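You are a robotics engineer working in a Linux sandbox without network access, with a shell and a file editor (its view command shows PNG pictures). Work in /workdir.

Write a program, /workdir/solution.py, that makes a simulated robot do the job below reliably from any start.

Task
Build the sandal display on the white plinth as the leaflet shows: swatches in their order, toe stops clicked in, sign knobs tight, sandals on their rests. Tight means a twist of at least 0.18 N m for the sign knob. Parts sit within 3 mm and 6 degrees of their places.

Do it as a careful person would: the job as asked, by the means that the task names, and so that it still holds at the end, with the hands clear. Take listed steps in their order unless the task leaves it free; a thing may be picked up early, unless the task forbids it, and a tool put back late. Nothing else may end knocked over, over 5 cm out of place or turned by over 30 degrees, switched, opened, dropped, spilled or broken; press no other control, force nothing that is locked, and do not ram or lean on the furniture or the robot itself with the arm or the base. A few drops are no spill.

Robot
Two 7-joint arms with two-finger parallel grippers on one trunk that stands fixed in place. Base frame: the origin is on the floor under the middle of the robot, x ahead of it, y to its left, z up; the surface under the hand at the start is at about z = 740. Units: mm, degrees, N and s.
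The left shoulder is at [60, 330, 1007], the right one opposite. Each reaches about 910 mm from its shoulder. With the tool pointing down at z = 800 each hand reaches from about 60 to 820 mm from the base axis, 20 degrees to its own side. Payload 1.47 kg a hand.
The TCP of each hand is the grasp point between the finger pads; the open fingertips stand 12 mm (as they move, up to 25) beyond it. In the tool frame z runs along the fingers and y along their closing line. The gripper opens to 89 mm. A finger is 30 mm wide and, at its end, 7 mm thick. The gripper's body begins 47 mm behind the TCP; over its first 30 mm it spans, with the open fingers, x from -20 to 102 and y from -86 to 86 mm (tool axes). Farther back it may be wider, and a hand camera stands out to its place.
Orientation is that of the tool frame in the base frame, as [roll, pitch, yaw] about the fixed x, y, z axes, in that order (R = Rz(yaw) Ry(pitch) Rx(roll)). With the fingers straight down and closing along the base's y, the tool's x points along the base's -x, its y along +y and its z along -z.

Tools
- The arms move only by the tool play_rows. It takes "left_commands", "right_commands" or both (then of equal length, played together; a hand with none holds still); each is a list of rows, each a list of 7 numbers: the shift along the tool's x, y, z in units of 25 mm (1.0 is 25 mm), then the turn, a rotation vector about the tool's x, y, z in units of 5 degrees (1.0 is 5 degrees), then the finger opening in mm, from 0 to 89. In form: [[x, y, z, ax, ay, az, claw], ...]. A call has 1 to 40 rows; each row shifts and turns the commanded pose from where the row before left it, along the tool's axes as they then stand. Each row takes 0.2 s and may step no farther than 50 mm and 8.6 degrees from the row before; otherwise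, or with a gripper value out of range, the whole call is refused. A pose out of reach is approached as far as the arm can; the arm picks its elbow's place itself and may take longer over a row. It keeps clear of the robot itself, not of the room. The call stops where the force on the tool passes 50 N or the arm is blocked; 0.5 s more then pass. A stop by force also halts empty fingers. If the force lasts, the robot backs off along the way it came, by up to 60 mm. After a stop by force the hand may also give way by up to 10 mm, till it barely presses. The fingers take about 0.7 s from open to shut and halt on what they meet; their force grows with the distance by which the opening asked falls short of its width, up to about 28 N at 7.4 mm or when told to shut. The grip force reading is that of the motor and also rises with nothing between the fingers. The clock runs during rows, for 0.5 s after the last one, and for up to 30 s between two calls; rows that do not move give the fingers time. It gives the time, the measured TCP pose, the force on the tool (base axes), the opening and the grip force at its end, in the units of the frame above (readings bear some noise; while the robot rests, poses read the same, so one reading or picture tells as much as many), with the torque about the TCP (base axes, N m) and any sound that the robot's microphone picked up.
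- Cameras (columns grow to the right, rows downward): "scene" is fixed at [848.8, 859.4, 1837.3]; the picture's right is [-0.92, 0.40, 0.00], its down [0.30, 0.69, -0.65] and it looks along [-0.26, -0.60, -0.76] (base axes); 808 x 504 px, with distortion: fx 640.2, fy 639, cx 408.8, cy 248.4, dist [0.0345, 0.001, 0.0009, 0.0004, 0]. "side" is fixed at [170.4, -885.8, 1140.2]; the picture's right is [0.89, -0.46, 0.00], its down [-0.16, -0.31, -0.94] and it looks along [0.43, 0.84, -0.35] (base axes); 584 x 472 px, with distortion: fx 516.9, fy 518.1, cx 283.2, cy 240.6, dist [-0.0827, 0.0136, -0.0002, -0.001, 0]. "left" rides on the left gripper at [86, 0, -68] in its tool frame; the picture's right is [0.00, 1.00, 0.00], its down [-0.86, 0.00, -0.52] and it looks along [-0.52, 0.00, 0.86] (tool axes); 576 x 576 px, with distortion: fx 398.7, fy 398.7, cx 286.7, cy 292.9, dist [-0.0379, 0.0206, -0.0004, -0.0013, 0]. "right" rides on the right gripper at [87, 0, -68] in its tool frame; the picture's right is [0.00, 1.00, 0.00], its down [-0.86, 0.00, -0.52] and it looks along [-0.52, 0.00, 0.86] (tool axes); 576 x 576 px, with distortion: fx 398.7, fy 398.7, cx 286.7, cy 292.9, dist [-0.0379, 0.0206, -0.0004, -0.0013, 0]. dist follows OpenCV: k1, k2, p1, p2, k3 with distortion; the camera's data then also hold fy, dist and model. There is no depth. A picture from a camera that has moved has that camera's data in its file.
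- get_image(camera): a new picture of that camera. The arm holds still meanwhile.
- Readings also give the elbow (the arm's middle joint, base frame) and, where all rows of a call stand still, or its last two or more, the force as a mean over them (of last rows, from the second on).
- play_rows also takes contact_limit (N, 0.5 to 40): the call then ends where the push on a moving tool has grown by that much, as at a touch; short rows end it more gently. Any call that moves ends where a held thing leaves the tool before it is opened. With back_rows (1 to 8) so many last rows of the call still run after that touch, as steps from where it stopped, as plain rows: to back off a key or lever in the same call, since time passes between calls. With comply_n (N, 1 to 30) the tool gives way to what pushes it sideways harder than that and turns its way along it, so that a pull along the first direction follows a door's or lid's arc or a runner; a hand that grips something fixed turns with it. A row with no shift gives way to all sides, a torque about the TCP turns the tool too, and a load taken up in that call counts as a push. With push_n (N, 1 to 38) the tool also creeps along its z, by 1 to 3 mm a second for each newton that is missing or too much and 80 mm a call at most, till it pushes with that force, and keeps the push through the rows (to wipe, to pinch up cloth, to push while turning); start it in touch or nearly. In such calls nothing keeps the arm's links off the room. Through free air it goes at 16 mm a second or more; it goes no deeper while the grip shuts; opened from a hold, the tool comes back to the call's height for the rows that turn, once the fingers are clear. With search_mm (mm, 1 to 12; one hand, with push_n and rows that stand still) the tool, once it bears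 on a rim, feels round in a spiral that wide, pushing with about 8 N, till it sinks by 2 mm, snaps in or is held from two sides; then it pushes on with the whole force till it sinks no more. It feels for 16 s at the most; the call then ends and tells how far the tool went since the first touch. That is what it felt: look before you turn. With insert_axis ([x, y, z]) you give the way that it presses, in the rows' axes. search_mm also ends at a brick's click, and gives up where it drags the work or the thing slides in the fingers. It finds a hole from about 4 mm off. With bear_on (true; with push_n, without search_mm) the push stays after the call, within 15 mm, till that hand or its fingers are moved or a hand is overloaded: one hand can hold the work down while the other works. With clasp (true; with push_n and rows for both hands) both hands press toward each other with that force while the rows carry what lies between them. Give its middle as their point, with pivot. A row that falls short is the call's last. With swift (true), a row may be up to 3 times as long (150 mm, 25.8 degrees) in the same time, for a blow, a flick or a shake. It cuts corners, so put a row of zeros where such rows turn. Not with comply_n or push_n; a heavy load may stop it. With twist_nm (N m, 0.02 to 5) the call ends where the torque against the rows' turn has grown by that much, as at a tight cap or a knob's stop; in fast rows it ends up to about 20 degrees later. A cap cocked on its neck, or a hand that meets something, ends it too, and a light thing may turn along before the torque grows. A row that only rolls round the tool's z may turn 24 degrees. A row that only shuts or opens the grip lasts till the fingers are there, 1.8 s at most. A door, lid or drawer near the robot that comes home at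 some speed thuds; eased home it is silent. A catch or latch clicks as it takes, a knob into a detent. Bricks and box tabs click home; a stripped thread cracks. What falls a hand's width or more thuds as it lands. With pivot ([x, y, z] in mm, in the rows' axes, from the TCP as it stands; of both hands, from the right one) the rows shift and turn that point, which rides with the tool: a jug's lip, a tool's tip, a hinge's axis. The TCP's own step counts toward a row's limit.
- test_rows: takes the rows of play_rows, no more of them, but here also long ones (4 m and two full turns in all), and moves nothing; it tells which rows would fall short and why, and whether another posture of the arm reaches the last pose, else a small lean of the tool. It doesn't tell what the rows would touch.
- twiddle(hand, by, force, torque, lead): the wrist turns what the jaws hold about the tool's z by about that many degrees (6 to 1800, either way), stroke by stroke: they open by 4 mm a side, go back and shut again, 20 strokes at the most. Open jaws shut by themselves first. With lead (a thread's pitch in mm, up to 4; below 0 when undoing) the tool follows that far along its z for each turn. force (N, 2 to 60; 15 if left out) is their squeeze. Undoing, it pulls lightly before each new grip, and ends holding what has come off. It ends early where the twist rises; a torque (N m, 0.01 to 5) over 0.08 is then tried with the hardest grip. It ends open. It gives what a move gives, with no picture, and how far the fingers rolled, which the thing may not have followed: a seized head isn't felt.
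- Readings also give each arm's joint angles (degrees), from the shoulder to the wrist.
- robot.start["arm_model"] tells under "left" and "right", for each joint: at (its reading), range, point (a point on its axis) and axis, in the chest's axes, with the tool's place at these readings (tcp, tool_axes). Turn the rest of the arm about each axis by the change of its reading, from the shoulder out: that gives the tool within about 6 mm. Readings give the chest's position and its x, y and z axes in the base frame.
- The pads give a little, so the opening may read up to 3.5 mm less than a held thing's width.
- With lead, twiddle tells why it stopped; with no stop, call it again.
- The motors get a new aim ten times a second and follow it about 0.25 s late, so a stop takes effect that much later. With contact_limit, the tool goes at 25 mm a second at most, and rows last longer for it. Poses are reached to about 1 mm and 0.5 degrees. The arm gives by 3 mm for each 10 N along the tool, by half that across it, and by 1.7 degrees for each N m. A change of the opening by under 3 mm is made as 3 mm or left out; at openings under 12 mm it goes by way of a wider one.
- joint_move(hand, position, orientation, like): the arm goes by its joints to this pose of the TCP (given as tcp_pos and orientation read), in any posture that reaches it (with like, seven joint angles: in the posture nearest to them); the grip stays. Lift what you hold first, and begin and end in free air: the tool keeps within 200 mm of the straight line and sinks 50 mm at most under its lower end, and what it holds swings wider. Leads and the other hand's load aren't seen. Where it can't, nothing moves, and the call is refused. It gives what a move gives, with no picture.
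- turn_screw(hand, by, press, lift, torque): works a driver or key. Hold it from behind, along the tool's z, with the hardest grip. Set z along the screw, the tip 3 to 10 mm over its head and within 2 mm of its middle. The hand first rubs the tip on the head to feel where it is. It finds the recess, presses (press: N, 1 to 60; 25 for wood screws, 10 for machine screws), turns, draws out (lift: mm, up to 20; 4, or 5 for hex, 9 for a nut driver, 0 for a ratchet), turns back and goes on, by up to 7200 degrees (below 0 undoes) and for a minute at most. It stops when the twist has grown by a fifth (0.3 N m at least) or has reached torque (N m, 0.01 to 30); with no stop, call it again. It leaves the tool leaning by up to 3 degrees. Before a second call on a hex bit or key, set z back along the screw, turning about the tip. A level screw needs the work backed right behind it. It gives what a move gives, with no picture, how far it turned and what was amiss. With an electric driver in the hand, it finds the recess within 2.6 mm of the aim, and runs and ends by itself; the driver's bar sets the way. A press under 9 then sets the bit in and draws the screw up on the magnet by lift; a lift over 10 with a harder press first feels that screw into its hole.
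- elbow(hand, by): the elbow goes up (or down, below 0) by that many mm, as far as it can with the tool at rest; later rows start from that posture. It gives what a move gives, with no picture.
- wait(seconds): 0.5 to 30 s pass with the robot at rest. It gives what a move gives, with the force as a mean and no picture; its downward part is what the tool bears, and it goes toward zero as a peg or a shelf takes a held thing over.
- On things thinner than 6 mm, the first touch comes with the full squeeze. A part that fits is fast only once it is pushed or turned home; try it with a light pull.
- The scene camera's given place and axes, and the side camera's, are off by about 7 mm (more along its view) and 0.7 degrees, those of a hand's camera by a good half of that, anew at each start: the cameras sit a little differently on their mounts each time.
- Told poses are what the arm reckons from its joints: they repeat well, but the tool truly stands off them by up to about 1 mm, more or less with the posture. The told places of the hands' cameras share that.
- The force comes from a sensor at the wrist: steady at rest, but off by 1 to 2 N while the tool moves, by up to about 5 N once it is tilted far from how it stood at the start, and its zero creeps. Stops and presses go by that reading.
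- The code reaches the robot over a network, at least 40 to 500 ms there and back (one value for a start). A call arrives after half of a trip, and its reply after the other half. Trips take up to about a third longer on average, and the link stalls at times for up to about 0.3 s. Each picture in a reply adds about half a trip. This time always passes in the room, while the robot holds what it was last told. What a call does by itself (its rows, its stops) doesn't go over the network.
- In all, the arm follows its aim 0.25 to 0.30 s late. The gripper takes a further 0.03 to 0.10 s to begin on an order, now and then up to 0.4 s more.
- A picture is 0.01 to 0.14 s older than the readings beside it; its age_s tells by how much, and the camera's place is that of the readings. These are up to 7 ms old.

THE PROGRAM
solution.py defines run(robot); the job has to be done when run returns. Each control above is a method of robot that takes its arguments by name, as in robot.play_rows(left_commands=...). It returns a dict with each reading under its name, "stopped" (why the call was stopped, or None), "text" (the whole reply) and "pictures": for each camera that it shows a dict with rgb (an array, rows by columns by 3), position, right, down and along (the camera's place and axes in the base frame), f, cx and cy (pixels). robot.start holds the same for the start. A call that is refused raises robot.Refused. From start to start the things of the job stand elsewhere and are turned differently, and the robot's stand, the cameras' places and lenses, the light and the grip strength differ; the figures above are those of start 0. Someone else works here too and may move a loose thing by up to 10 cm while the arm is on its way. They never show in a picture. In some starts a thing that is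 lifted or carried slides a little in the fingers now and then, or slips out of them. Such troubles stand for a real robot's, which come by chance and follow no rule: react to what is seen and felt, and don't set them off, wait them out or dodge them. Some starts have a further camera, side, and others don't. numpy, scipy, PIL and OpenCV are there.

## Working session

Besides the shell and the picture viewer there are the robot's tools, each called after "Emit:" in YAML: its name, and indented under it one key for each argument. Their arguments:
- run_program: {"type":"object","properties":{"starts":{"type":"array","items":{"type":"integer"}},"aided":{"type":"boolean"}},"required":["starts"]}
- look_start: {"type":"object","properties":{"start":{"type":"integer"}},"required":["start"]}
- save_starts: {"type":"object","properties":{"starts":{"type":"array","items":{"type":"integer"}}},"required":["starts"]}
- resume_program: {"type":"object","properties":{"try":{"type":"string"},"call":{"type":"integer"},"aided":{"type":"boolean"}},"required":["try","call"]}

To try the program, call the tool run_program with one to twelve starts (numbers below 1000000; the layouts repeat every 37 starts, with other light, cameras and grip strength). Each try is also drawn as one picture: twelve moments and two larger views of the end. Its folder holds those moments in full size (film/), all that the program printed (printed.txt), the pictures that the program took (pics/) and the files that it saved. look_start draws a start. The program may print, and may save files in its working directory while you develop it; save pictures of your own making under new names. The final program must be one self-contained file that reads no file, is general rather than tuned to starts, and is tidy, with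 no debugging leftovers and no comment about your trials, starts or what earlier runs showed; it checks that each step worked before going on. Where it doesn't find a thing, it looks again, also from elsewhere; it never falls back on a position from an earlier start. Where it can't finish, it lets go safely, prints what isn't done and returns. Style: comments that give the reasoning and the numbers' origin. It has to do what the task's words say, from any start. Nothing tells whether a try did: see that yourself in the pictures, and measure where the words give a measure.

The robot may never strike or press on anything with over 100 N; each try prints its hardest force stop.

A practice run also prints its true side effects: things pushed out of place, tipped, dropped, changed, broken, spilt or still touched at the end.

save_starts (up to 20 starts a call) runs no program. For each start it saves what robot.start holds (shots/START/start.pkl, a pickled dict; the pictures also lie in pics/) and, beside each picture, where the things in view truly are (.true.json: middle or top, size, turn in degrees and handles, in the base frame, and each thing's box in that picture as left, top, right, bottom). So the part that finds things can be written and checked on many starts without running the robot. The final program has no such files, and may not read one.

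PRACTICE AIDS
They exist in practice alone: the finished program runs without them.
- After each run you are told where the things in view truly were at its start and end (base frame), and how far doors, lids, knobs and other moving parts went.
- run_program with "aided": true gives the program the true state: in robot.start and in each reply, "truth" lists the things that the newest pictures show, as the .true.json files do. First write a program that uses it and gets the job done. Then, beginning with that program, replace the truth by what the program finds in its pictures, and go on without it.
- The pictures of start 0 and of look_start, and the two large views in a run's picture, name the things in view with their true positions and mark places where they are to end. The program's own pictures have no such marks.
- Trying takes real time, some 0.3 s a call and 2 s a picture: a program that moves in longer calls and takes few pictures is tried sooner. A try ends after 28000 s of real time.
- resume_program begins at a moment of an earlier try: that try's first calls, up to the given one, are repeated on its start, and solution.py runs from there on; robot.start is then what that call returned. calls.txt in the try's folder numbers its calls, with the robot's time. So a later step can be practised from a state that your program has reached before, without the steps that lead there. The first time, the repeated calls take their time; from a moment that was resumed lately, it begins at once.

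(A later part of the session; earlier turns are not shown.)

```bash
cd /workdir; cat src/a_geometry.py src/b_models.py
```

```text
import functools
import itertools

import cv2
import numpy as np
from scipy.optimize import linear_sum_assignment
from scipy.spatial import ConvexHull
from scipy.spatial.transform import Rotation

# ----------------------------------------------------------------------------------------------
# Geometry. Poses are 4x4 matrices in mm; most helpers also take stacks of them.
# ----------------------------------------------------------------------------------------------

X, Y, Z = np.eye(3)


def unit(v):
    v = np.asarray(v, float)
    return v / np.maximum(np.linalg.norm(v, axis=-1, keepdims=True), 1e-9)


def wrap(degrees):
    return (degrees + 180.0) % 360.0 - 180.0


def angle(a, b):
    return np.degrees(np.arccos(np.clip((unit(a) * unit(b)).sum(-1), -1, 1)))


def spin(vector):
    """Rotation matrix of a rotation vector in degrees."""
    return Rotation.from_rotvec(np.asarray(vector, float), degrees=True).as_matrix()


def spin_of(R):
    return Rotation.from_matrix(R).as_rotvec(degrees=True)


def pose(p=(0, 0, 0), R=np.eye(3)):
    p, R = np.asarray(p, float), np.asarray(R, float)
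    T = np.zeros(np.broadcast_shapes(p.shape[:-1], R.shape[:-2]) + (4, 4))
    T[..., :3, :3], T[..., :3, 3], T[..., 3, 3] = R, p, 1
    return T


def inverse(T):
    return np.linalg.inv(T)


def apply(T, points):
    return np.asarray(points, float) @ T[:3, :3].T + T[:3, 3]


def shifted(T, by):
    return pose(T[..., :3, 3] + by, T[..., :3, :3])


def turned(T, R, about):
    """T after the rotation R about a point, both given in the base frame."""
    return pose(about + R @ (T[:3, 3] - about), R @ T[:3, :3])


def swing(a, b):
    """Rotation vector of the shortest turn that takes direction a to direction b."""
    return unit(np.cross(a, b)) * np.asarray(angle(a, b))[..., None]


def yaw_of(T):
    return np.degrees(np.arctan2(T[..., 1, 0], T[..., 0, 0]))


def box(x, y, z, frame=np.eye(4)):
    """A list of one box, from its ranges in a frame. A box is 5 rows: middle, half sizes, axes."""
    limits = np.sort(np.array([x, y, z], float), axis=1)
    half = (limits[:, 1] - limits[:, 0]) / 2
    return np.array([[apply(frame, limits.mean(1)), half, *frame[:3, :3].T]])


def drum(radius, z):
    """Four boxes whose union is the octagon round an upright cylinder."""
    side = radius * np.tan(np.pi / 8)
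    return np.vstack([box((-radius, radius), (-side, side), z, pose(R=spin(Z * a)))
                      for a in (0, 45, 90, 135)])


def moved(boxes, T):
    """The boxes at pose T; a stack of n poses gives n lists."""
    out = boxes @ np.swapaxes(T[..., None, :3, :3], -1, -2)
    out[..., 0, :] += T[..., None, :3, 3]
    out[..., 1, :] = boxes[:, 1]
    return out


def grown(boxes, by):
    out = boxes.copy()
    out[..., 1, :] = np.maximum(out[..., 1, :] + by, 0.05)
    return out


def corners(boxes):
    signs = np.array([[x, y, z] for x in (-1, 1) for y in (-1, 1) for z in (-1, 1)])
    return boxes[:, None, 0] + (signs * boxes[:, None, 1]) @ boxes[:, 2:]


def box_gaps(a, b):
    """Gap between paired boxes by their 15 separating axes; below 0 they overlap."""
    R = a[:, 2:] @ np.swapaxes(b[:, 2:], 1, 2)
    t = np.einsum('nij,nj->ni', a[:, 2:], b[:, 0] - a[:, 0])
    size, ha, hb = np.abs(R), a[:, 1], b[:, 1]
    faces_a = np.abs(t) - ha - np.einsum('nij,nj->ni', size, hb)
    faces_b = np.abs(np.einsum('nij,ni->nj', R, t)) - hb - np.einsum('nij,ni->nj', size, ha)
    i, j = [1, 2, 0], [2, 0, 1]
    edges = (np.abs(t[:, j, None] * R[:, i] - t[:, i, None] * R[:, j])
             - ha[:, i, None] * size[:, j] - ha[:, j, None] * size[:, i]
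             - hb[:, None, i] * size[:, :, j] - hb[:, None, j] * size[:, :, i])
    sine = np.sqrt(np.maximum(1 - R * R, 1e-9))
    edges = np.where(sine > 0.05, edges / sine, -np.inf)
    return np.maximum(np.maximum(faces_a.max(1), faces_b.max(1)), edges.max((1, 2)))


def clearance(movers, obstacles, cap=25.0):
    """For each of n lists of boxes, its least gap to the obstacles, counted up to cap."""
    out = np.full(len(movers), float(cap))
    if not len(movers) or not len(obstacles):
        return out
    flat = movers.reshape(-1, 5, 3)
    span, reach = (np.einsum('ni,nij->nj', b[:, 1], np.abs(b[:, 2:])) for b in (flat, obstacles))
    near = np.ones((len(flat), len(obstacles)), bool)
    for k in range(3):
        near &= np.abs(flat[:, None, 0, k] - obstacles[:, 0, k]) < span[:, None, k] + reach[:, k] + cap
    i, j = np.nonzero(near)
    for at in range(0, len(i), 50000):
        part = slice(at, at + 50000)
        np.minimum.at(out, i[part] // movers.shape[1], box_gaps(flat[i[part]], obstacles[j[part]]))
    return out


def ray_lengths(origins, directions, boxes):
    """How many times its direction vector each ray runs till it meets a box (inf if never)."""
    if not len(boxes):
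        return np.full(len(directions), np.inf)
    axes = boxes[:, 2:].reshape(-1, 3).T
    start = (np.atleast_2d(origins) @ axes).reshape(-1, len(boxes), 3)
    start = start - np.einsum('kij,kj->ki', boxes[:, 2:], boxes[:, 0])
    step = (directions @ axes).reshape(-1, len(boxes), 3)
    step = np.where(np.abs(step) < 1e-9, 1e-9, step)
    middle, half = -start / step, boxes[:, 1] / np.abs(step)
    enter, leave = (middle - half).max(2), (middle + half).min(2)
    return np.where((enter < leave) & (leave > 0), np.maximum(enter, 0), np.inf).min(1)

# ----------------------------------------------------------------------------------------------
# Models of the kit. All sizes are the parts' own, measured in close-up pictures and by touch.
# A part's frame has its origin in the middle of its foot and z up, as it sits in the display.
# ----------------------------------------------------------------------------------------------


def ring(radius, z, at=(0, 0), count=24):
    a = np.arange(count) * 2 * np.pi / count
    return np.c_[at[0] + radius * np.cos(a), at[1] + radius * np.sin(a), np.full(count, z)]


def oblong(x, y, z, at=(0, 0)):
    """The corners, counter-clockwise, of a level rectangle with the half sizes x and y."""
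    return np.array([[at[0] + i * x, at[1] + j * y, z] for i, j in ((1, -1), (1, 1), (-1, 1), (-1, -1))])


def hull_planes(points):
    return np.unique(ConvexHull(points).equations.round(4), axis=0)


class Solid:
    """A body stretched over a stack of outlines, as edges with the faces to either side."""

    def __init__(self, outlines, colour=None):
        v = np.array(outlines, float)
        after = np.roll(v, -1, axis=1)
        side = unit(np.cross(after[1:] - v[:-1], v[1:] - after[:-1]))
        caps = [np.tile(unit(np.cross(v[k], after[k]).sum(0)) * sign, (1, v.shape[1], 1))
                for k, sign in ((0, -1), (-1, 1))]
        faces = np.vstack([caps[0], side, caps[1]])
        groups = ((v, v[:-1]), (after, v[1:]), (faces[:-1], side), (faces[1:], np.roll(side, 1, axis=1)))
        self.start, self.end, self.face_a, self.face_b = (np.vstack(g).reshape(-1, 3) for g in groups)
        self.sharp = angle(self.face_a, self.face_b) > 50
        self.colour, self.hole = colour, False
        self.planes = hull_planes(v.reshape(-1, 3))            # what lies behind these is hidden


class Band(Solid):
    """A strap: an arch between two outlines. It is open, so its rims count as outlines on its face."""

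    def __init__(self, first, second, colour):
        super().__init__([first, second], colour)
        count = len(first)
        near, far = slice(0, count), slice(count, 2 * count)
        self.face_a[near], self.face_b[far] = self.face_b[near], self.face_a[far]
        self.start[far], self.end[far] = self.end[far].copy(), self.start[far].copy()
        for name in ('start', 'end', 'face_a', 'face_b', 'sharp'):
            setattr(self, name, np.delete(getattr(self, name), [count - 1, 2 * count - 1], axis=0))


class Mark:
    """An outline on a face, counter-clockwise as seen from outside: a hole's rim, for one."""

    def __init__(self, outline, colour=None):
        self.start = np.array(outline, float)
        self.end = np.roll(self.start, -1, axis=0)
        self.face_a = self.face_b = np.tile(unit(np.cross(self.start, self.end).sum(0)), (len(self.start), 1))
        self.sharp = np.ones(len(self.start), bool)
        self.colour, self.hole, self.planes = colour, colour is None, None


def turned_solid(profile, colour):
    return Solid([ring(radius, z) for radius, z in profile], colour)


def block(x, y, z, colour=None, at=(0, 0)):
    return Solid([oblong(x, y, z[0], at), oblong(x, y, z[1], at)], colour)


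class Shape:
    """What the cameras match (points along the edges) and what the planner avoids (boxes).

    Parts that come in pairs share one shape, which tells that either may stand in for the other."""

    def __init__(self, pieces, boxes, spacing=2.5):
        self.pieces, self.boxes = pieces, boxes
        rows = []
        for index, piece in enumerate(pieces):
            for a, b, *faces, sharp in zip(piece.start, piece.end, piece.face_a, piece.face_b, piece.sharp):
                count = max(1, round(np.linalg.norm(b - a) / spacing))
                rows += [[*(a + (b - a) * (k + 0.5) / count), *((b - a) / count), *faces[0], *faces[1],
                          sharp, piece.hole, index] for k in range(count)]
        rows = np.array(rows)
        self.points, self.steps, self.face_a, self.face_b = np.split(rows[:, :12], 4, axis=1)
        self.sharp, self.hole, self.piece = rows[:, 12] > 0, rows[:, 13] > 0, rows[:, 14].astype(int)
        self.mark = self.sharp & (self.face_a == self.face_b).all(1)
        self.vertices = np.vstack([piece.start for piece in pieces])
        self.middle = (self.vertices.min(0) + self.vertices.max(0)) / 2
        self.size = np.ptp(self.vertices, axis=0)


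# The kit's frame lies in the middle of the plinth's top, x away from the robot, y to its left.
BOARD_Z, TABLE_Z = -16.0, -25.0
BOARD_X, BOARD_Y = (-169.0, 189.0), (-439.0, 439.0)
WELLS = [(59.5 - 46 * k, 122.3) for k in range(5)]            # from far to near
RECESS = (-132.0, -114.0)
POST_Y, POLE_X, POLE_Y = 50.0, 138.5, 118.0
RACK_Y, PEG_Y = 410.0, 325.0
SEAT_DEPTH = 8.0                                              # of the wells and the recess


def plinth_shape():
    pieces = [block(155, 145, (BOARD_Z, 0), 'white'), Mark(oblong(12.4, 25.4, 0, RECESS))]
    pieces += [Mark(ring(13.4, 0, well)) for well in WELLS]
    for side in (1, -1):
        pieces += [Mark(oblong(8.3, 8.3, 22.5, (0, side * POST_Y))),
                   Mark(oblong(6.3, 6.3, 27, (POLE_X, side * POLE_Y)))]
    return Shape(pieces, box((-155, 155), (-145, 145), (-40, 0)), spacing=4)


def fixture_boxes():
    """Table, board, plinth with its sockets, and the racks and stands that the parts come in."""
    boxes = [box((-600, 900), (-1200, 1200), (-100, TABLE_Z)), box(BOARD_X, BOARD_Y, (-40, BOARD_Z)),
             box((-155, 155), (-145, 145), (-40, 0)),
             box((143.5, 151), (240, 369), (-40, -2)), box((166, 173.5), (240, 369), (-40, -2)),
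             box((-157, -133), (378, 436), (-40, -2))]
    for side in (1, -1):
        for x, y, half, top in ((0, POST_Y, 12, 22.5), (POLE_X, POLE_Y, 10, 27),
                                (-9.5, PEG_Y, 14, -4), (-9.5, PEG_Y, 4.5, 12)):
            boxes.append(box((x - half, x + half), (side * y - half, side * y + half), (-40, top)))
        boxes.append(box((-59, 99), (side * RACK_Y - 16, side * RACK_Y + 16), (-40, 6)))
    return np.vstack(boxes)


def floor_height(x, y):
    """Height of table, board or plinth at places in the kit's frame."""
    on_board = (x > BOARD_X[0]) & (x < BOARD_X[1]) & (y > BOARD_Y[0]) & (y < BOARD_Y[1])
    return np.select([(np.abs(x) < 155) & (np.abs(y) < 145), on_board], [0.0, BOARD_Z], TABLE_Z)


def swatch_shape(colour):
    """A drum with a chamfered foot and a domed top."""
    profile = [(11.5, 0), (12.85, 1.3), (12.85, 19.5), (11.7, 22.2), (8.85, 23.2), (3.2, 23.9)]
    return Shape([turned_solid(profile, colour)], drum(13, (0, 24)), spacing=1.5)


def holder_shape():
    return Shape([block(11.8, 24.8, (0, 26), 'black'), Mark(oblong(1.3, 22.5, 26))],
                 box((-12, 12), (-25, 25), (0, 26)))


def ticket_shape():
    return Shape([block(1, 22, (0, 42), 'yellow')], box((-1, 1), (-22, 22), (0, 42)))


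def post_shape(height):
    return Shape([block(8, 8, (0, height)), block(4.5, 4.5, (height, height + 18))],
                 np.vstack([box((-8, 8), (-8, 8), (0, height)), box((-4.5, 4.5), (-4.5, 4.5), (height, height + 18))]))


@functools.cache
def pole_shape():
    rod = Solid([ring(2.5, z, count=12) for z in (134, 205)])
    return Shape([block(6, 6, (0, 134)), rod],
                 np.vstack([box((-6, 6), (-6, 6), (0, 134)), box((-2.5, 2.5), (-2.5, 2.5), (134, 205))]), spacing=4)


REST_SLOPE, REST_KINK = 10.4, -115.0


def rest_top(x):
    """Height of a rest's top over the foot of its boss: a slope that ends in a level toe."""
    return 26.0 + np.maximum(x, REST_KINK) * np.tan(np.radians(REST_SLOPE))


TOE_HOLE = np.array([-127.0, 0.0, rest_top(-127.0)])


@functools.cache
def rest_shape():
    def on_top(outline, by=0.0):
        return np.c_[outline[:, :2], rest_top(outline[:, 0]) + by]

    corner = ring(22, 0, count=20)
    outline = np.vstack([corner[:6] + (78.2, 5, 0), (REST_KINK, 27, 0), corner[5:11] + (-118.4, 5, 0),
                         corner[10:16] + (-118.4, -5, 0), (REST_KINK, -27, 0),
                         corner[[15, 16, 17, 18, 19, 0]] + (78.2, -5, 0)])
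    plate = Solid([on_top(outline, -8.2), on_top(outline)], 'brown')
    plate.planes = hull_planes(plate.start[plate.start[:, 0] >= REST_KINK])
    pieces = [plate, block(15.5, 15.5, (0, 15), 'brown'),
              Mark(on_top(oblong(5, 5, 0))), Mark(on_top(ring(3.1, 0, TOE_HOLE, 12)))]
    boxes = [box((-118, 102), (-27, 27), (-8, 0), pose((0, 0, rest_top(0)), spin(Y * -REST_SLOPE))),
             box((-140, -112), (-27, 27), (TOE_HOLE[2] - 8, TOE_HOLE[2])), box((-15.5, 15.5), (-15.5, 15.5), (0, 20))]
    return Shape(pieces, np.vstack(boxes), spacing=4)


@functools.cache
def stop_shape():
    """The origin is at the shoulder, which comes to lie on the rest; the pin points down."""
    profile = [(6.35, 0), (6.35, 21.5), (5.6, 23.3), (4, 24)]
    return Shape([turned_solid(profile, 'brass'), turned_solid([(2.2, -8.5), (2.9, -6), (2.9, 0)], 'brass')],
                 np.vstack([drum(6.35, (0, 24)), box((-3, 3), (-3, 3), (-8.5, 0))]), spacing=1.5)


def sign_shape():
    holes = [Mark(ring(3.5, 56, (0, side * POLE_Y), 12)) for side in (1, -1)]
    holes += [Mark(ring(3.5, 0, (0, side * POLE_Y), 12)[::-1]) for side in (1, -1)]
    return Shape([block(7, 132, (0, 56), 'teal')] + holes, box((-7, 7), (-132, 132), (0, 56)), spacing=5)


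@functools.cache
def knob_shape():
    pieces = [turned_solid([(13.3, 6), (13.3, 19.4), (12.7, 20)], 'black'), turned_solid([(7.5, 0), (7.5, 6)], 'black'),
              Mark(ring(3.1, 20, count=12)), Mark(ring(3.1, 0, count=12)[::-1])]
    return Shape(pieces, np.vstack([drum(13.4, (6, 20)), drum(7.5, (0, 6))]), spacing=2)


# The left sandal's insole, counter-clockwise from the toe's tip, and its height along x.
INSOLE = np.array([(-113, -9), (-110, -17.5), (-102.5, -25.5), (-91.5, -31), (-77, -34.5), (-61, -36.5), (-44, -35.5),
                   (-31, -32.5), (-16, -27), (-1, -22), (17, -20.5), (34, -22), (54, -25), (90, -24.5), (101, -19),
                   (108.5, -11.5), (112, -0.5), (108.5, 12), (99.5, 18.5), (87, 23), (49, 27), (14, 30.5), (-1, 32),
                   (-21, 35), (-41, 36.5), (-61, 35), (-77, 31), (-92, 23.5), (-103, 14.5), (-111, 2)])
INSOLE_HEIGHT = ((-112, -60, 20, 112), (11, 8, 13.4, 16))
# The edges of its two straps: x at the inner foot, x at the outer foot, y of both feet, height.
STRAPS = np.array([[(-74.4, -69.5, -37.1, 35.4, 34.2), (-42.9, -37.5, -37, 35.8, 40.4)],
                   [(-25.8, -23.6, -23.5, 33.3, 46.7), (10.5, 13, -23.7, 33.2, 51)]])


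def sandal_waist(side):
    """Behind the straps the sole's edges run parallel, 56 mm apart and 6 degrees askew."""
    return pose((33, 3 * side, 0), spin(Z * -6 * side))


def sandal_shape(side):
    """The sandal of the left rest (side 1) or its mirror image for the right one (side -1)."""
    def mirrored(outline):
        return (outline * (1, side, 1))[::side]

    def arch(x_in, x_out, y_in, y_out, height):
        a = np.radians(np.linspace(0, 180, 15))
        across = (1 + np.sign(np.cos(a)) * np.abs(np.cos(a)) ** 0.83) / 2
        return mirrored(np.c_[x_in + (x_out - x_in) * across, y_in + (y_out - y_in) * across,
                              14 + (height - 14) * np.abs(np.sin(a)) ** 0.83])

    pieces = [Mark(mirrored(np.c_[INSOLE, np.interp(INSOLE[:, 0], *INSOLE_HEIGHT)]), 'tan')]
    pieces += [Band(arch(*front), arch(*back), 'white') for front, back in STRAPS]
    boxes = [box(x, np.multiply(y, side), z) for x, y, z in (
        ((-115, -92), (-33, 25), (0, 11)), ((-92, -20), (-39, 39), (0, 11)), ((-20, 14), (-29, 36), (0, 14)),
        ((56, 115), (-27, 28), (0, 16)), ((-74, -37), (-37, 36), (11, 40)), ((-26, 13), (-24, 33), (11, 51)))]
    return Shape(pieces, np.vstack(boxes + [box((-23, 23), (-28, 28), (0, 15), sandal_waist(side))]), spacing=4)


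def on_leaflet(across, up):
    """Points of the leaflet's face, from shares of its 424 x 302 mm; it leans back by 28.5 degrees."""
    across, up = np.broadcast_arrays(across, up)
    return np.c_[302 * up * np.sin(np.radians(28.5)), 424 * (0.5 - across), 302 * up * np.cos(np.radians(28.5))]


def leaflet_shape():
    """Its edge, the dark plan "from above" and some of the frames round its steps."""
    pieces = [Mark(on_leaflet((left, right, right, left), (low, low, high, high))) for left, right, low, high in (
        (0.714, 0.866, 0.045, 0.272), (0, 1, 0, 1), (0.023, 0.215, 0.027, 0.9), (0.407, 0.6, 0.321, 0.9),
        (0.6, 0.978, 0.027, 0.321), (0.023, 0.791, 0.611, 0.9))]
    for piece in pieces[1:]:
        piece.hole = False
    return Shape(pieces, box((0, 150), (-212, 212), (0, 302), pose(R=spin(Y * 28.5))), spacing=8)
```

```bash
cd /workdir; cat src/c_vision.py src/d_body.py
```

```text
# ----------------------------------------------------------------------------------------------
# Seeing. A part is placed by pulling its model's edges onto the edges in one or more pictures.
# ----------------------------------------------------------------------------------------------


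class Seat:
    """What is learnt about one hand: its arm's offset, its camera's true seat and colour cast."""

    def __init__(self):
        self.offset, self.mount, self.white = np.zeros(3), np.eye(4), np.ones(3, np.float32)


class View:
    """One picture of a hand camera, with the camera's pose and the part that the fingers hide."""

    def __init__(self, picture, told_tool, opening, seat):
        axes = np.array([picture[key] for key in ('right', 'down', 'along')], float).T
        self.told = pose(picture['position'], Rotation.from_matrix(axes).as_matrix())
        self.told_tool, self.opening, self.seat = told_tool, opening, seat
        self.focal = np.array([picture['f'], picture.get('fy', picture['f'])])
        self.centre = np.array([picture['cx'], picture['cy']])
        self.dist = np.array(picture.get('dist', np.zeros(5)), float)
        self.rgb = cv2.GaussianBlur(np.ascontiguousarray(picture['rgb']), (0, 0), 0.7)
        self.others = np.zeros((0, 5, 3))
        self.update()

    def update(self):
        self.tool = shifted(self.told_tool, self.seat.offset)
        self.camera = shifted(self.told, self.seat.offset) @ self.seat.mount
        self.eye = self.camera[:3, 3]
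        self.maps = {}
        self.open = np.ones(self.rgb.shape[:2], np.uint8)
        palm = box((-24, 24), (-53, 53), (-56, -46))
        for points in corners(moved(grown(np.vstack([finger_boxes(self.opening), palm]), 1.0), self.tool)):
            if self.local(points)[:, 2].min() > 15:
                cv2.fillConvexPoly(self.open, cv2.convexHull(self.project(points).round().astype(np.int32)), 0)

    def local(self, points):
        return (points - self.eye) @ self.camera[:3, :3]

    def project(self, points):
        q = self.local(np.asarray(points, float))
        xy = np.clip(q[..., :2] / np.maximum(q[..., 2:], 1.0), -3, 3)
        x, y = xy[..., 0], xy[..., 1]
        k1, k2, p1, p2, k3 = self.dist
        r = np.minimum(x * x + y * y, 1.5)         # the lens model holds only inside the picture
        scale = 1 + r * (k1 + r * (k2 + r * k3))
        return self.centre + self.focal * np.stack([x * scale + 2 * p1 * x * y + p2 * (r + 2 * x * x),
                                                    y * scale + 2 * p2 * x * y + p1 * (r + 2 * y * y)], -1)

    def rays(self, pixels):
        lens = np.array([[self.focal[0], 0, self.centre[0]], [0, self.focal[1], self.centre[1]], [0, 0, 1]])
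        flat = cv2.undistortPoints(np.asarray(pixels, float).reshape(-1, 1, 2), lens, self.dist)[:, 0]
        return unit(np.c_[flat, np.ones(len(flat))] @ self.camera[:3, :3].T)

    def sample(self, image, pixels):
        return cv2.remap(image, pixels.astype(np.float32), None, cv2.INTER_LINEAR, borderMode=cv2.BORDER_REPLICATE)

    def shows(self, points, obstacles=()):
        """Which points lie in the picture, hidden neither by the fingers nor by the boxes."""
        pixels = self.project(points)
        ok = (self.local(points)[:, 2] > 30) & ((pixels > 4) & (pixels < np.array(self.open.shape[::-1]) - 5)).all(1)
        ok[ok] = self.open[pixels[ok, 1].astype(int), pixels[ok, 0].astype(int)] > 0
        for boxes in (obstacles, self.others):
            if len(boxes) and ok.any():
                ok[ok] = ray_lengths(self.eye, points[ok] - self.eye, boxes) > 1
        return ok

    def picture(self):
        if 'picture' not in self.maps:
            self.maps['picture'] = self.rgb.astype(np.float32)
        return self.maps['picture']

    def colour(self, name):
        """For each pixel, from 0 to 1, how well it goes with one of the kit's colours."""
        if name not in self.maps:
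            self.maps[name] = colour_map(self.picture() / self.seat.white, name)
        return self.maps[name]


def ramp(value, zero, one):
    return np.clip((value - zero) / (one - zero), 0, 1).astype(np.float32)


def colour_map(rgb, name):
    """The kit's colours lie well apart in u = log(r/g) and w = log(g/b), whatever the exposure.

    The board is at (0.13, 0.26), the racks at (0.23, 0.32), table and plinth at (0, 0)."""
    r, g, b = np.moveaxis(np.log(rgb + 6), 2, 0)
    u, w = r - g, g - b
    if name in ('black', 'white'):
        small = cv2.medianBlur(cv2.resize(g, None, fx=0.125, fy=0.125, interpolation=cv2.INTER_AREA), 3)
        bright = cv2.resize(cv2.blur(cv2.dilate(small, np.ones((17, 17))), (9, 9)), g.shape[::-1])
        if name == 'white':
            return ramp(np.abs(u + w), 0.3, 0.14) * ramp(np.abs(u), 0.16, 0.08) * ramp(g - bright, -1.2, -0.8)
        tint = 0.22 * ramp(g - bright, -1.0, -2.0)           # dark faces take on the board's colour
        return (ramp(g - bright, -0.3, -0.65) * ramp(np.abs(u + w) - 1.5 * tint, 0.3, 0.16)
                * ramp(np.abs(u) - tint, 0.2, 0.1))
    return {'blue': lambda: ramp(w, -0.13, -0.26) * ramp(u, 0.0, -0.12),
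            'teal': lambda: ramp(u, -0.12, -0.28) * ramp(np.abs(w), 0.32, 0.2),
            'green': lambda: ramp(u, 0.0, -0.12) * ramp(w, 0.18, 0.3),
            'red': lambda: ramp(u - w, 0.18, 0.36),
            'yellow': lambda: ramp(w - 2.2 * u, -0.05, 0.2) * ramp(w, 0.42, 0.65) * ramp(u, -0.02, 0.06),
            'brass': lambda: ramp(w - 1.7 * u, 0.05, 0.3) * ramp(w, 0.42, 0.7) * ramp(u, -0.02, 0.06),
            'tan': lambda: ramp(u, 0.27, 0.37) * ramp(w - u, -0.02, 0.1) * ramp(w - 2 * u, 0.15, 0.0),
            'brown': lambda: ramp(u - 0.5 * w, 0.09, 0.15) * ramp(w - u, 0.18, 0.06) * ramp(u - w, 0.36, 0.22),
            }[name]()


def visible_edges(shape, T, view, obstacles):
    """The model's edge points that a view shows, with their pixels and outward normals."""
    eye = apply(inverse(T), view.eye)
    sight = eye - shape.points
    front_a, front_b = ((face * sight).sum(1) > 0 for face in (shape.face_a, shape.face_b))
    outline = front_a ^ front_b
    # A crease is told from the outline only where neither of its faces is seen at a graze.
    square_on = np.minimum((shape.face_a * unit(sight)).sum(1), (shape.face_b * unit(sight)).sum(1)) > 0.15
    index = np.nonzero(outline | (square_on & shape.sharp))[0]
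    for k, piece in enumerate(shape.pieces):
        if piece.planes is not None and len(shape.pieces) > 1:
            depth = shape.points[index] @ piece.planes[:, :3].T + piece.planes[:, 3] + 0.2
            rate = sight[index] @ piece.planes[:, :3].T + 1e-9
            enter = np.where(rate < 0, -depth / rate, 0).max(1)
            leave = np.where(rate > 0, -depth / rate, 1).min(1)
            index = index[(enter >= leave) | (shape.piece[index] == k)]
    index = index[view.shows(apply(T, shape.points[index]), obstacles)]
    points, steps = apply(T, shape.points[index]), shape.steps[index] @ T[:3, :3].T
    pixels = view.project(points)
    along = view.project(points + steps / 2) - view.project(points - steps / 2)
    normals = unit(along[:, ::-1] * (1, -1))
    outward = np.where(shape.mark[index, None], np.cross(shape.steps, shape.face_a)[index],
                       (shape.face_a + shape.face_b)[index])
    flip = ((view.project(points + unit(outward) @ T[:3, :3].T) - pixels) * normals).sum(1) < 0
    normals[flip] *= -1
    return index, points, pixels, normals, np.linalg.norm(along, axis=1), (outline | shape.mark)[index]


class Match:
    """For each visible edge point of a model, the likeliest edge in the picture within reach."""

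    def __init__(self, shape, T, view, obstacles, reach):
        index, self.points, self.pixels, self.normals, length, outline = visible_edges(shape, T, view, obstacles)
        self.index, self.length = index, length * np.where(outline, 1.0, 0.4)
        if not len(index):
            self.offset = self.strength = np.zeros(0)
            self.slope = np.zeros((0, 3))
            return
        span = int(np.ceil(reach)) + 1
        steps = np.arange(-span - 4, span + 5)
        line = self.pixels[:, None] + steps[:, None] * self.normals[:, None]
        beside = self.normals[:, None, ::-1] * (1.3, -1.3)
        rgb = sum(view.sample(view.picture(), line + k * beside) for k in (-1, 0, 1)) / 3

        def at(values, by):
            return values[:, 4 + by:values.shape[1] - 4 + by]

        step = at(rgb, 1) - at(rgb, -1)
        rise = np.linalg.norm(step, axis=2)
        # Contrast relative to the brightness there; the 25 keeps grain in the dark from counting.
        contrast = rise / (np.linalg.norm(at(rgb, 2) + at(rgb, -2), axis=2) / 2 + 25)
        score = contrast ** 2 / (contrast ** 2 + 0.07 ** 2)
        score[shape.hole[index]] *= step[shape.hole[index]].sum(2) > 0         # holes are darker inside
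        for k, piece in enumerate(shape.pieces):
            mine = shape.piece[index] == k
            if piece.colour and mine.any():
                member = view.sample(view.colour(piece.colour), line[mine])
                inside, outside = ((at(member, 2 * s) + at(member, 4 * s)) / 2 for s in (-1, 1))
                score[mine] *= (0.1 + 0.9 * inside) * np.where(outline[mine, None], 1 - 0.7 * outside,
                                                               0.1 + 0.9 * outside)
        before, here, after = rise[:, :-2], rise[:, 1:-1], rise[:, 2:]
        score = score[:, 1:-1] * (here >= before) * (here > after)
        place = steps[5:-5] + 0.5 * (before - after) / np.minimum(before + after - 2 * here, -1e-6)
        best = np.arange(len(index)), (score * np.exp(-(steps[5:-5] / (reach + 1)) ** 2)).argmax(1)
        self.strength = score[best]
        self.offset = np.where(self.strength > 0, place[best], 0)
        # How many pixels the edge moves along its normal for each mm that the point moves.
        q, scaled = view.local(self.points), self.normals * view.focal
        slope = np.c_[scaled, -(scaled * q[:, :2]).sum(1) / q[:, 2]] / q[:, 2:]
        self.slope = slope @ view.camera[:3, :3].T

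    def weights(self):
        """Neighbouring points err alike, so a view counts as 30 independent ones at most."""
        return self.strength * self.length / max(self.length.sum() / 30, 6.0)

    def by_motion(self, about):
        """Pixels per mm of shift and per degree of turn about a point, in the base frame."""
        return np.c_[self.slope, np.radians(np.cross(self.points - about, self.slope))]

    def support(self, only=slice(None), width=1.2):
        """The length, in pixels, of the model's edges that the picture bears out."""
        return (self.length * self.strength * np.exp(-0.5 * (self.offset / width) ** 2))[only].sum()


def robust_step(J, offsets, weights, prior, drift, scale):
    """Least squares that disregard stray matches, with a prior that pulls drift back to zero."""
    step = np.zeros(J.shape[1])
    for width in (2 * scale, scale, scale):
        w = weights / (1 + ((offsets - J @ step) / width) ** 2) ** 2
        step = np.linalg.solve(J.T @ (J * w[:, None]) + np.diag(prior), J.T @ (w * offsets) - prior * drift)
    return step


# How far a first guess may be off: mm along and degrees about x, y and z.
ON_SURFACE = np.array([20, 20, 0.02, 0.02, 0.02, 20])
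ANY_POSE = np.array([20, 20, 10, 20, 20, 20])


def fit(shape, T, views, obstacles, doubt=ANY_POSE, reaches=(12, 8, 5, 3, 2, 2), axes=np.eye(3)):
    """The pose near T that suits the views, the share of its edges found, and their length."""
    drift, frame = np.zeros(6), np.kron(np.eye(2), axes)
    obstacles = [between(view.eye, apply(T, shape.middle), shape.size.max(), obstacles) for view in views]
    for reach in reaches:
        about = apply(T, shape.middle)
        matches = [Match(shape, T, view, boxes, reach) for view, boxes in zip(views, obstacles)]
        step = robust_step(np.vstack([m.by_motion(about) for m in matches]) @ frame,
                           np.hstack([m.offset for m in matches]), np.hstack([m.weights() for m in matches]),
                           1.0 / np.square(doubt), drift, 0.6 + reach / 3)
        drift += step
        step = frame @ step
        T = shifted(turned(T, spin(step[3:]), about), step[:3])
    matches = [Match(shape, T, view, boxes, 2) for view, boxes in zip(views, obstacles)]
    length = sum(m.length.sum() for m in matches)
    return T, sum(m.support() for m in matches) / (length + 20), length


def between(eye, point, size, boxes):
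    """Those of the boxes that may hide something of this size at the point."""
    if not len(boxes):
        return boxes
    z = unit(point - eye)
    x = unit(np.cross(z, X if abs(z[0]) < 0.9 else Y))
    half = size / 2 + 20
    beam = box((-half, half), (-half, half), (0, np.linalg.norm(point - eye) + half),
               pose(eye, np.c_[x, np.cross(z, x), z]))
    return grown(boxes[box_gaps(np.repeat(beam, len(boxes), 0), boxes) < 0], -0.8)


def find_plinth(plinth, views, height):
    """Coarse pose of the plinth: a pale rectangle with a rim of warm-coloured board round it.

    Floor and table can pass for that, so the wells and sockets must be seen in it as well."""
    guesses, cell = [], 3.0
    u, v = np.meshgrid(np.arange(100, 1000, cell), np.arange(-500, 500, cell), indexing='ij')
    for yaw in range(-12, 13, 3):
        frame = pose((0, 0, height), spin(Z * yaw))
        points = apply(frame, np.c_[u.ravel(), v.ravel(), np.zeros(u.size)])
        total, seen = np.zeros(u.shape), np.zeros(u.shape)
        for view in views:
            rgb = view.sample(view.picture(), view.project(points).reshape(*u.shape, 2)) + 6
            shown = view.shows(points).reshape(u.shape)
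            total += np.log(rgb[..., 0] / rgb[..., 2]) * shown
            seen += shown

        def band(x, y, at=(0, 0)):
            size = (int(y / cell) | 1, int(x / cell) | 1)
            sums = [np.roll(cv2.blur(a, size), [-round(s / cell) for s in at], (0, 1)) for a in (total, seen)]
            return np.where(sums[1] > 0.3, sums[0] / (sums[1] + 1e-6), np.nan)

        inside = band(300, 280)
        rims = [band(9, 280, (s * 163, 0)) for s in (1, -1)] + [band(300, 9, (0, s * 153)) for s in (1, -1)]
        contrast = np.nan_to_num(np.array(rims) - inside)
        score = (contrast.mean(0) + contrast.min(0)) / 2
        for _ in range(3):
            i, j = np.unravel_index(score.argmax(), score.shape)
            guesses.append((score[i, j], frame @ pose((u[i, j], v[i, j], 0))))
            score[np.hypot(u - u[i, j], v - v[i, j]) < 60] = 0
    tried = []
    for _, guess in sorted(guesses, key=lambda entry: -entry[0]):
        if len(tried) < 5 and all(np.linalg.norm((guess - T)[:3, 3]) > 40 for T in tried):
            tried.append(guess)
            for view in views:
                T = fit(plinth, guess, [view], (), (20, 20, 10, 1, 1, 5), (20, 12, 8, 5, 3, 2))[0]
                match = Match(plinth, T, view, (), 2)
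                holes = plinth.hole[match.index]
                if match.support(only=holes) > max(150, 0.35 * match.length[holes].sum()):
                    return pose((*T[:2, 3], height), spin(Z * yaw_of(T)))
    return None


def calibrate(plinth, kit, views, obstacles, height_known):
    """Fit the plinth's pose and the seats of the cameras that took the views, all together.

    Returns the pose and, for each view, the share of the plinth's edges that was found."""
    seats = list({id(view.seat): view.seat for view in views}.values())
    # The plinth lies level. As stated, a camera's seat is off by some 4 mm and 0.4 degrees and
    # an arm by about 1 mm. Turning hands tell all of these apart, except for the height.
    free = 0.01 if height_known else 1.0
    doubt = np.array([30, 30, 10 * free, 0.05, 0.05, 5] + [6, 6, 6, 0.6, 0.6, 0.6, 1, 1, free] * len(seats))
    drift = np.zeros(len(doubt))
    for reach in (5, 3, 2, 2) if height_known else (22, 16, 12, 8, 5, 3, 2):
        matches = [Match(plinth, kit, view, grown(moved(obstacles, kit), -0.8), reach) for view in views]
        rows = []
        for view, match in zip(views, matches):
            J, at = np.zeros((len(match.offset), len(doubt))), 6 + 9 * seats.index(view.seat)
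            J[:, :6] = match.by_motion(kit[:3, 3])
            J[:, at:at + 6] = -match.by_motion(view.eye) @ np.kron(np.eye(2), view.camera[:3, :3])
            J[:, at + 6:at + 9] = -match.slope
            rows.append(J)
        step = robust_step(np.vstack(rows), np.hstack([m.offset for m in matches]),
                           np.hstack([m.weights() for m in matches]), 1.0 / doubt ** 2, drift, 0.8 + reach / 3)
        drift += step
        kit = pose(kit[:3, 3] + step[:3], spin(step[3:6]) @ kit[:3, :3])
        for seat, change in zip(seats, step[6:].reshape(-1, 9)):
            seat.mount = seat.mount @ pose(change[:3], spin(change[3:6]))
            seat.offset = seat.offset + change[6:]
        for view in views:
            view.update()
    return kit, [m.support() / (m.length.sum() + 20) for m in matches]


def white_of(views, kit):
    """A camera's colour cast, from the plinth's white top."""
    grid = np.mgrid[-100:101:10, -90:91:10, 0:1].reshape(3, -1).T
    points = apply(kit, grid)
    rgb = np.vstack([view.sample(view.picture(), view.project(points)[None])[0, view.shows(points)] for view in views])
    rgb = rgb[rgb.max(1) <= max(245, np.percentile(rgb.max(1), 20))]          # clipped pixels have no cast
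    return np.median(rgb / rgb[:, 1:2], axis=0).astype(np.float32)

# ----------------------------------------------------------------------------------------------
# The robot's body, as boxes in the tool frame (z along the fingers, x toward the hand camera).
# ----------------------------------------------------------------------------------------------

DOWN = np.diag([1.0, -1.0, -1.0])
CAMERA = pose((86.5, 0, -68), np.array([[0, 1, 0], [-0.855, 0, -0.518], [-0.518, 0, 0.855]]).T)
UPPER_ARM, FOREARM = 297.7, 351.2            # from the joint positions in robot.start['arm_model']
WRIST_BACK, WRIST_OFFSET = 247.0, 76.0

# The stated outline of the hand, grown by 3 to 5 mm: palm, motor housing, plug, camera, wrist.
HAND_BOXES = np.vstack([box((-30, 30), (-53, 53), (-90, -45)), box((-41, 41), (-53, 53), (-150, -90)),
                        box((-61, -30), (-20, 20), (-126, -79)), box((68, 111), (-26, 26), (-110, -58)),
                        box((30, 105), (-22, 22), (-165, -95)), box((-46, 46), (-46, 46), (-300, -150))])


def fingertip(opening):
    """How far the fingertips stand beyond the TCP; they swing outward as the fingers shut."""
    return np.interp(opening, (0, 12, 26, 40, 60, 89), (24.5, 25.4, 25.3, 24.4, 21.2, 12.5))


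def finger_boxes(opening, other=None):
    """Per finger: the thin end of the pad, its thick part, and two boxes round the links.

    With another opening, the boxes cover the fingers' whole way between the two."""
    narrow, wide = sorted((opening, opening if other is None else other))
    tip, inner, gap = max(fingertip(narrow), fingertip(wide)), narrow / 2, wide / 2
    knuckle = np.interp(wide, (0, 26, 55, 89), (52, 62, 73, 84)) + 2
    parts = (((-15, 15), (inner, gap + 7), (tip - 13, tip)), ((-15, 15), (inner, gap + 13.5), (tip - 46, tip - 13)),
             ((-11, 11), (inner, gap + 31), (tip - 58, tip - 38)), ((-11, 11), (0, knuckle), (-90, tip - 54)))
    return np.vstack([box(x, np.multiply(y, side), z) for side in (1, -1) for x, y, z in parts])


def hand_boxes(opening, other=None):
    return np.vstack([HAND_BOXES, finger_boxes(opening, other)])


def backed(tool, mm):
    """The tool drawn back along its fingers."""
    return shifted(tool, -mm * tool[..., :3, 2])


def tool_axes(heading, lean=0.0, roll=0.0):
    """Fingers down with the camera toward heading; lean swings the fingers toward the camera."""
    heading, lean, roll = (np.asarray(a, float)[..., None] for a in np.broadcast_arrays(heading, lean, roll))
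    return spin(Z * heading) @ spin(Y * -lean) @ spin(X * roll) @ DOWN


def heading_and_tilt(R):
    """A tool orientation as a heading about the vertical followed by one tilt (a rotation vector)."""
    tilt = swing(-Z, R[..., :3, 2])
    return yaw_of(spin(-tilt) @ R[..., :3, :3]), tilt


class Posture:
    """Where an arm would be, elbow up, for a stack of tool poses.

    The arm picks its own elbow, so this only ranks poses; test_rows has the last word."""

    def __init__(self, shoulder, tools):
        x, z = tools[:, :3, 0], tools[:, :3, 2]
        flange = tools[:, :3, 3] - WRIST_BACK * z
        out = unit((flange - shoulder) * (1, 1, 0))
        left = np.cross(Z, out)
        forearm = unit(out - 0.6 * Z)
        for _ in range(2):
            hinge = np.cross(forearm, z)
            hinge = hinge * np.sign((hinge * left).sum(1, keepdims=True) + 1e-9) + 0.3 * left
            offset = unit(np.cross(z, hinge))
            self.wrist = flange - WRIST_OFFSET * offset
            self.stretch = np.linalg.norm(self.wrist - shoulder, axis=1)
            line = unit(self.wrist - shoulder)
            up = unit(Z - line * line[:, 2:])
            along = (UPPER_ARM ** 2 - FOREARM ** 2 + self.stretch ** 2) / (2 * self.stretch)
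            rise = np.sqrt(np.maximum(UPPER_ARM ** 2 - along ** 2, 0))
            self.elbow = shoulder + line * along[:, None] + up * rise[:, None]
            forearm = unit(self.wrist - self.elbow - up * 77.5)      # its axis passes over the elbow
        self.bend = angle(forearm, z) * np.sign((np.cross(forearm, z) * left).sum(1))
        self.span = np.linalg.norm((self.wrist - shoulder)[:, :2], axis=1)
        self.roll = np.degrees(np.arctan2(-(np.cross(offset, x) * z).sum(1), (offset * x).sum(1)))

    def strain(self):
        """0 for an easy pose, about 1 at the edge of what the arm can do, inf beyond it."""
        strain = (ramp(self.stretch, 600, 645) + ramp(self.span, 260, 170) + ramp(np.abs(self.roll), 140, 180)
                  + ramp(self.bend, 115, 150) + 0.4 * ramp(np.abs(self.bend), 20, 0))
        return np.where((self.stretch > 644) | (self.span < 150), np.inf, strain)

    def boxes(self):
        return limb_boxes(self.elbow, self.wrist, 56)


def limb_boxes(a, b, radius):
    """One box for each pair of joints a, b, round the link between them."""
    z = unit(b - a)
    x = unit(np.cross(z, Z + 1e-3 * X))
    half = np.c_[np.full((len(a), 2), radius), np.linalg.norm(b - a, axis=1) / 2 + 0.8 * radius]
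    return np.stack([(a + b) / 2, half, x, np.cross(z, x), z], axis=1)
```

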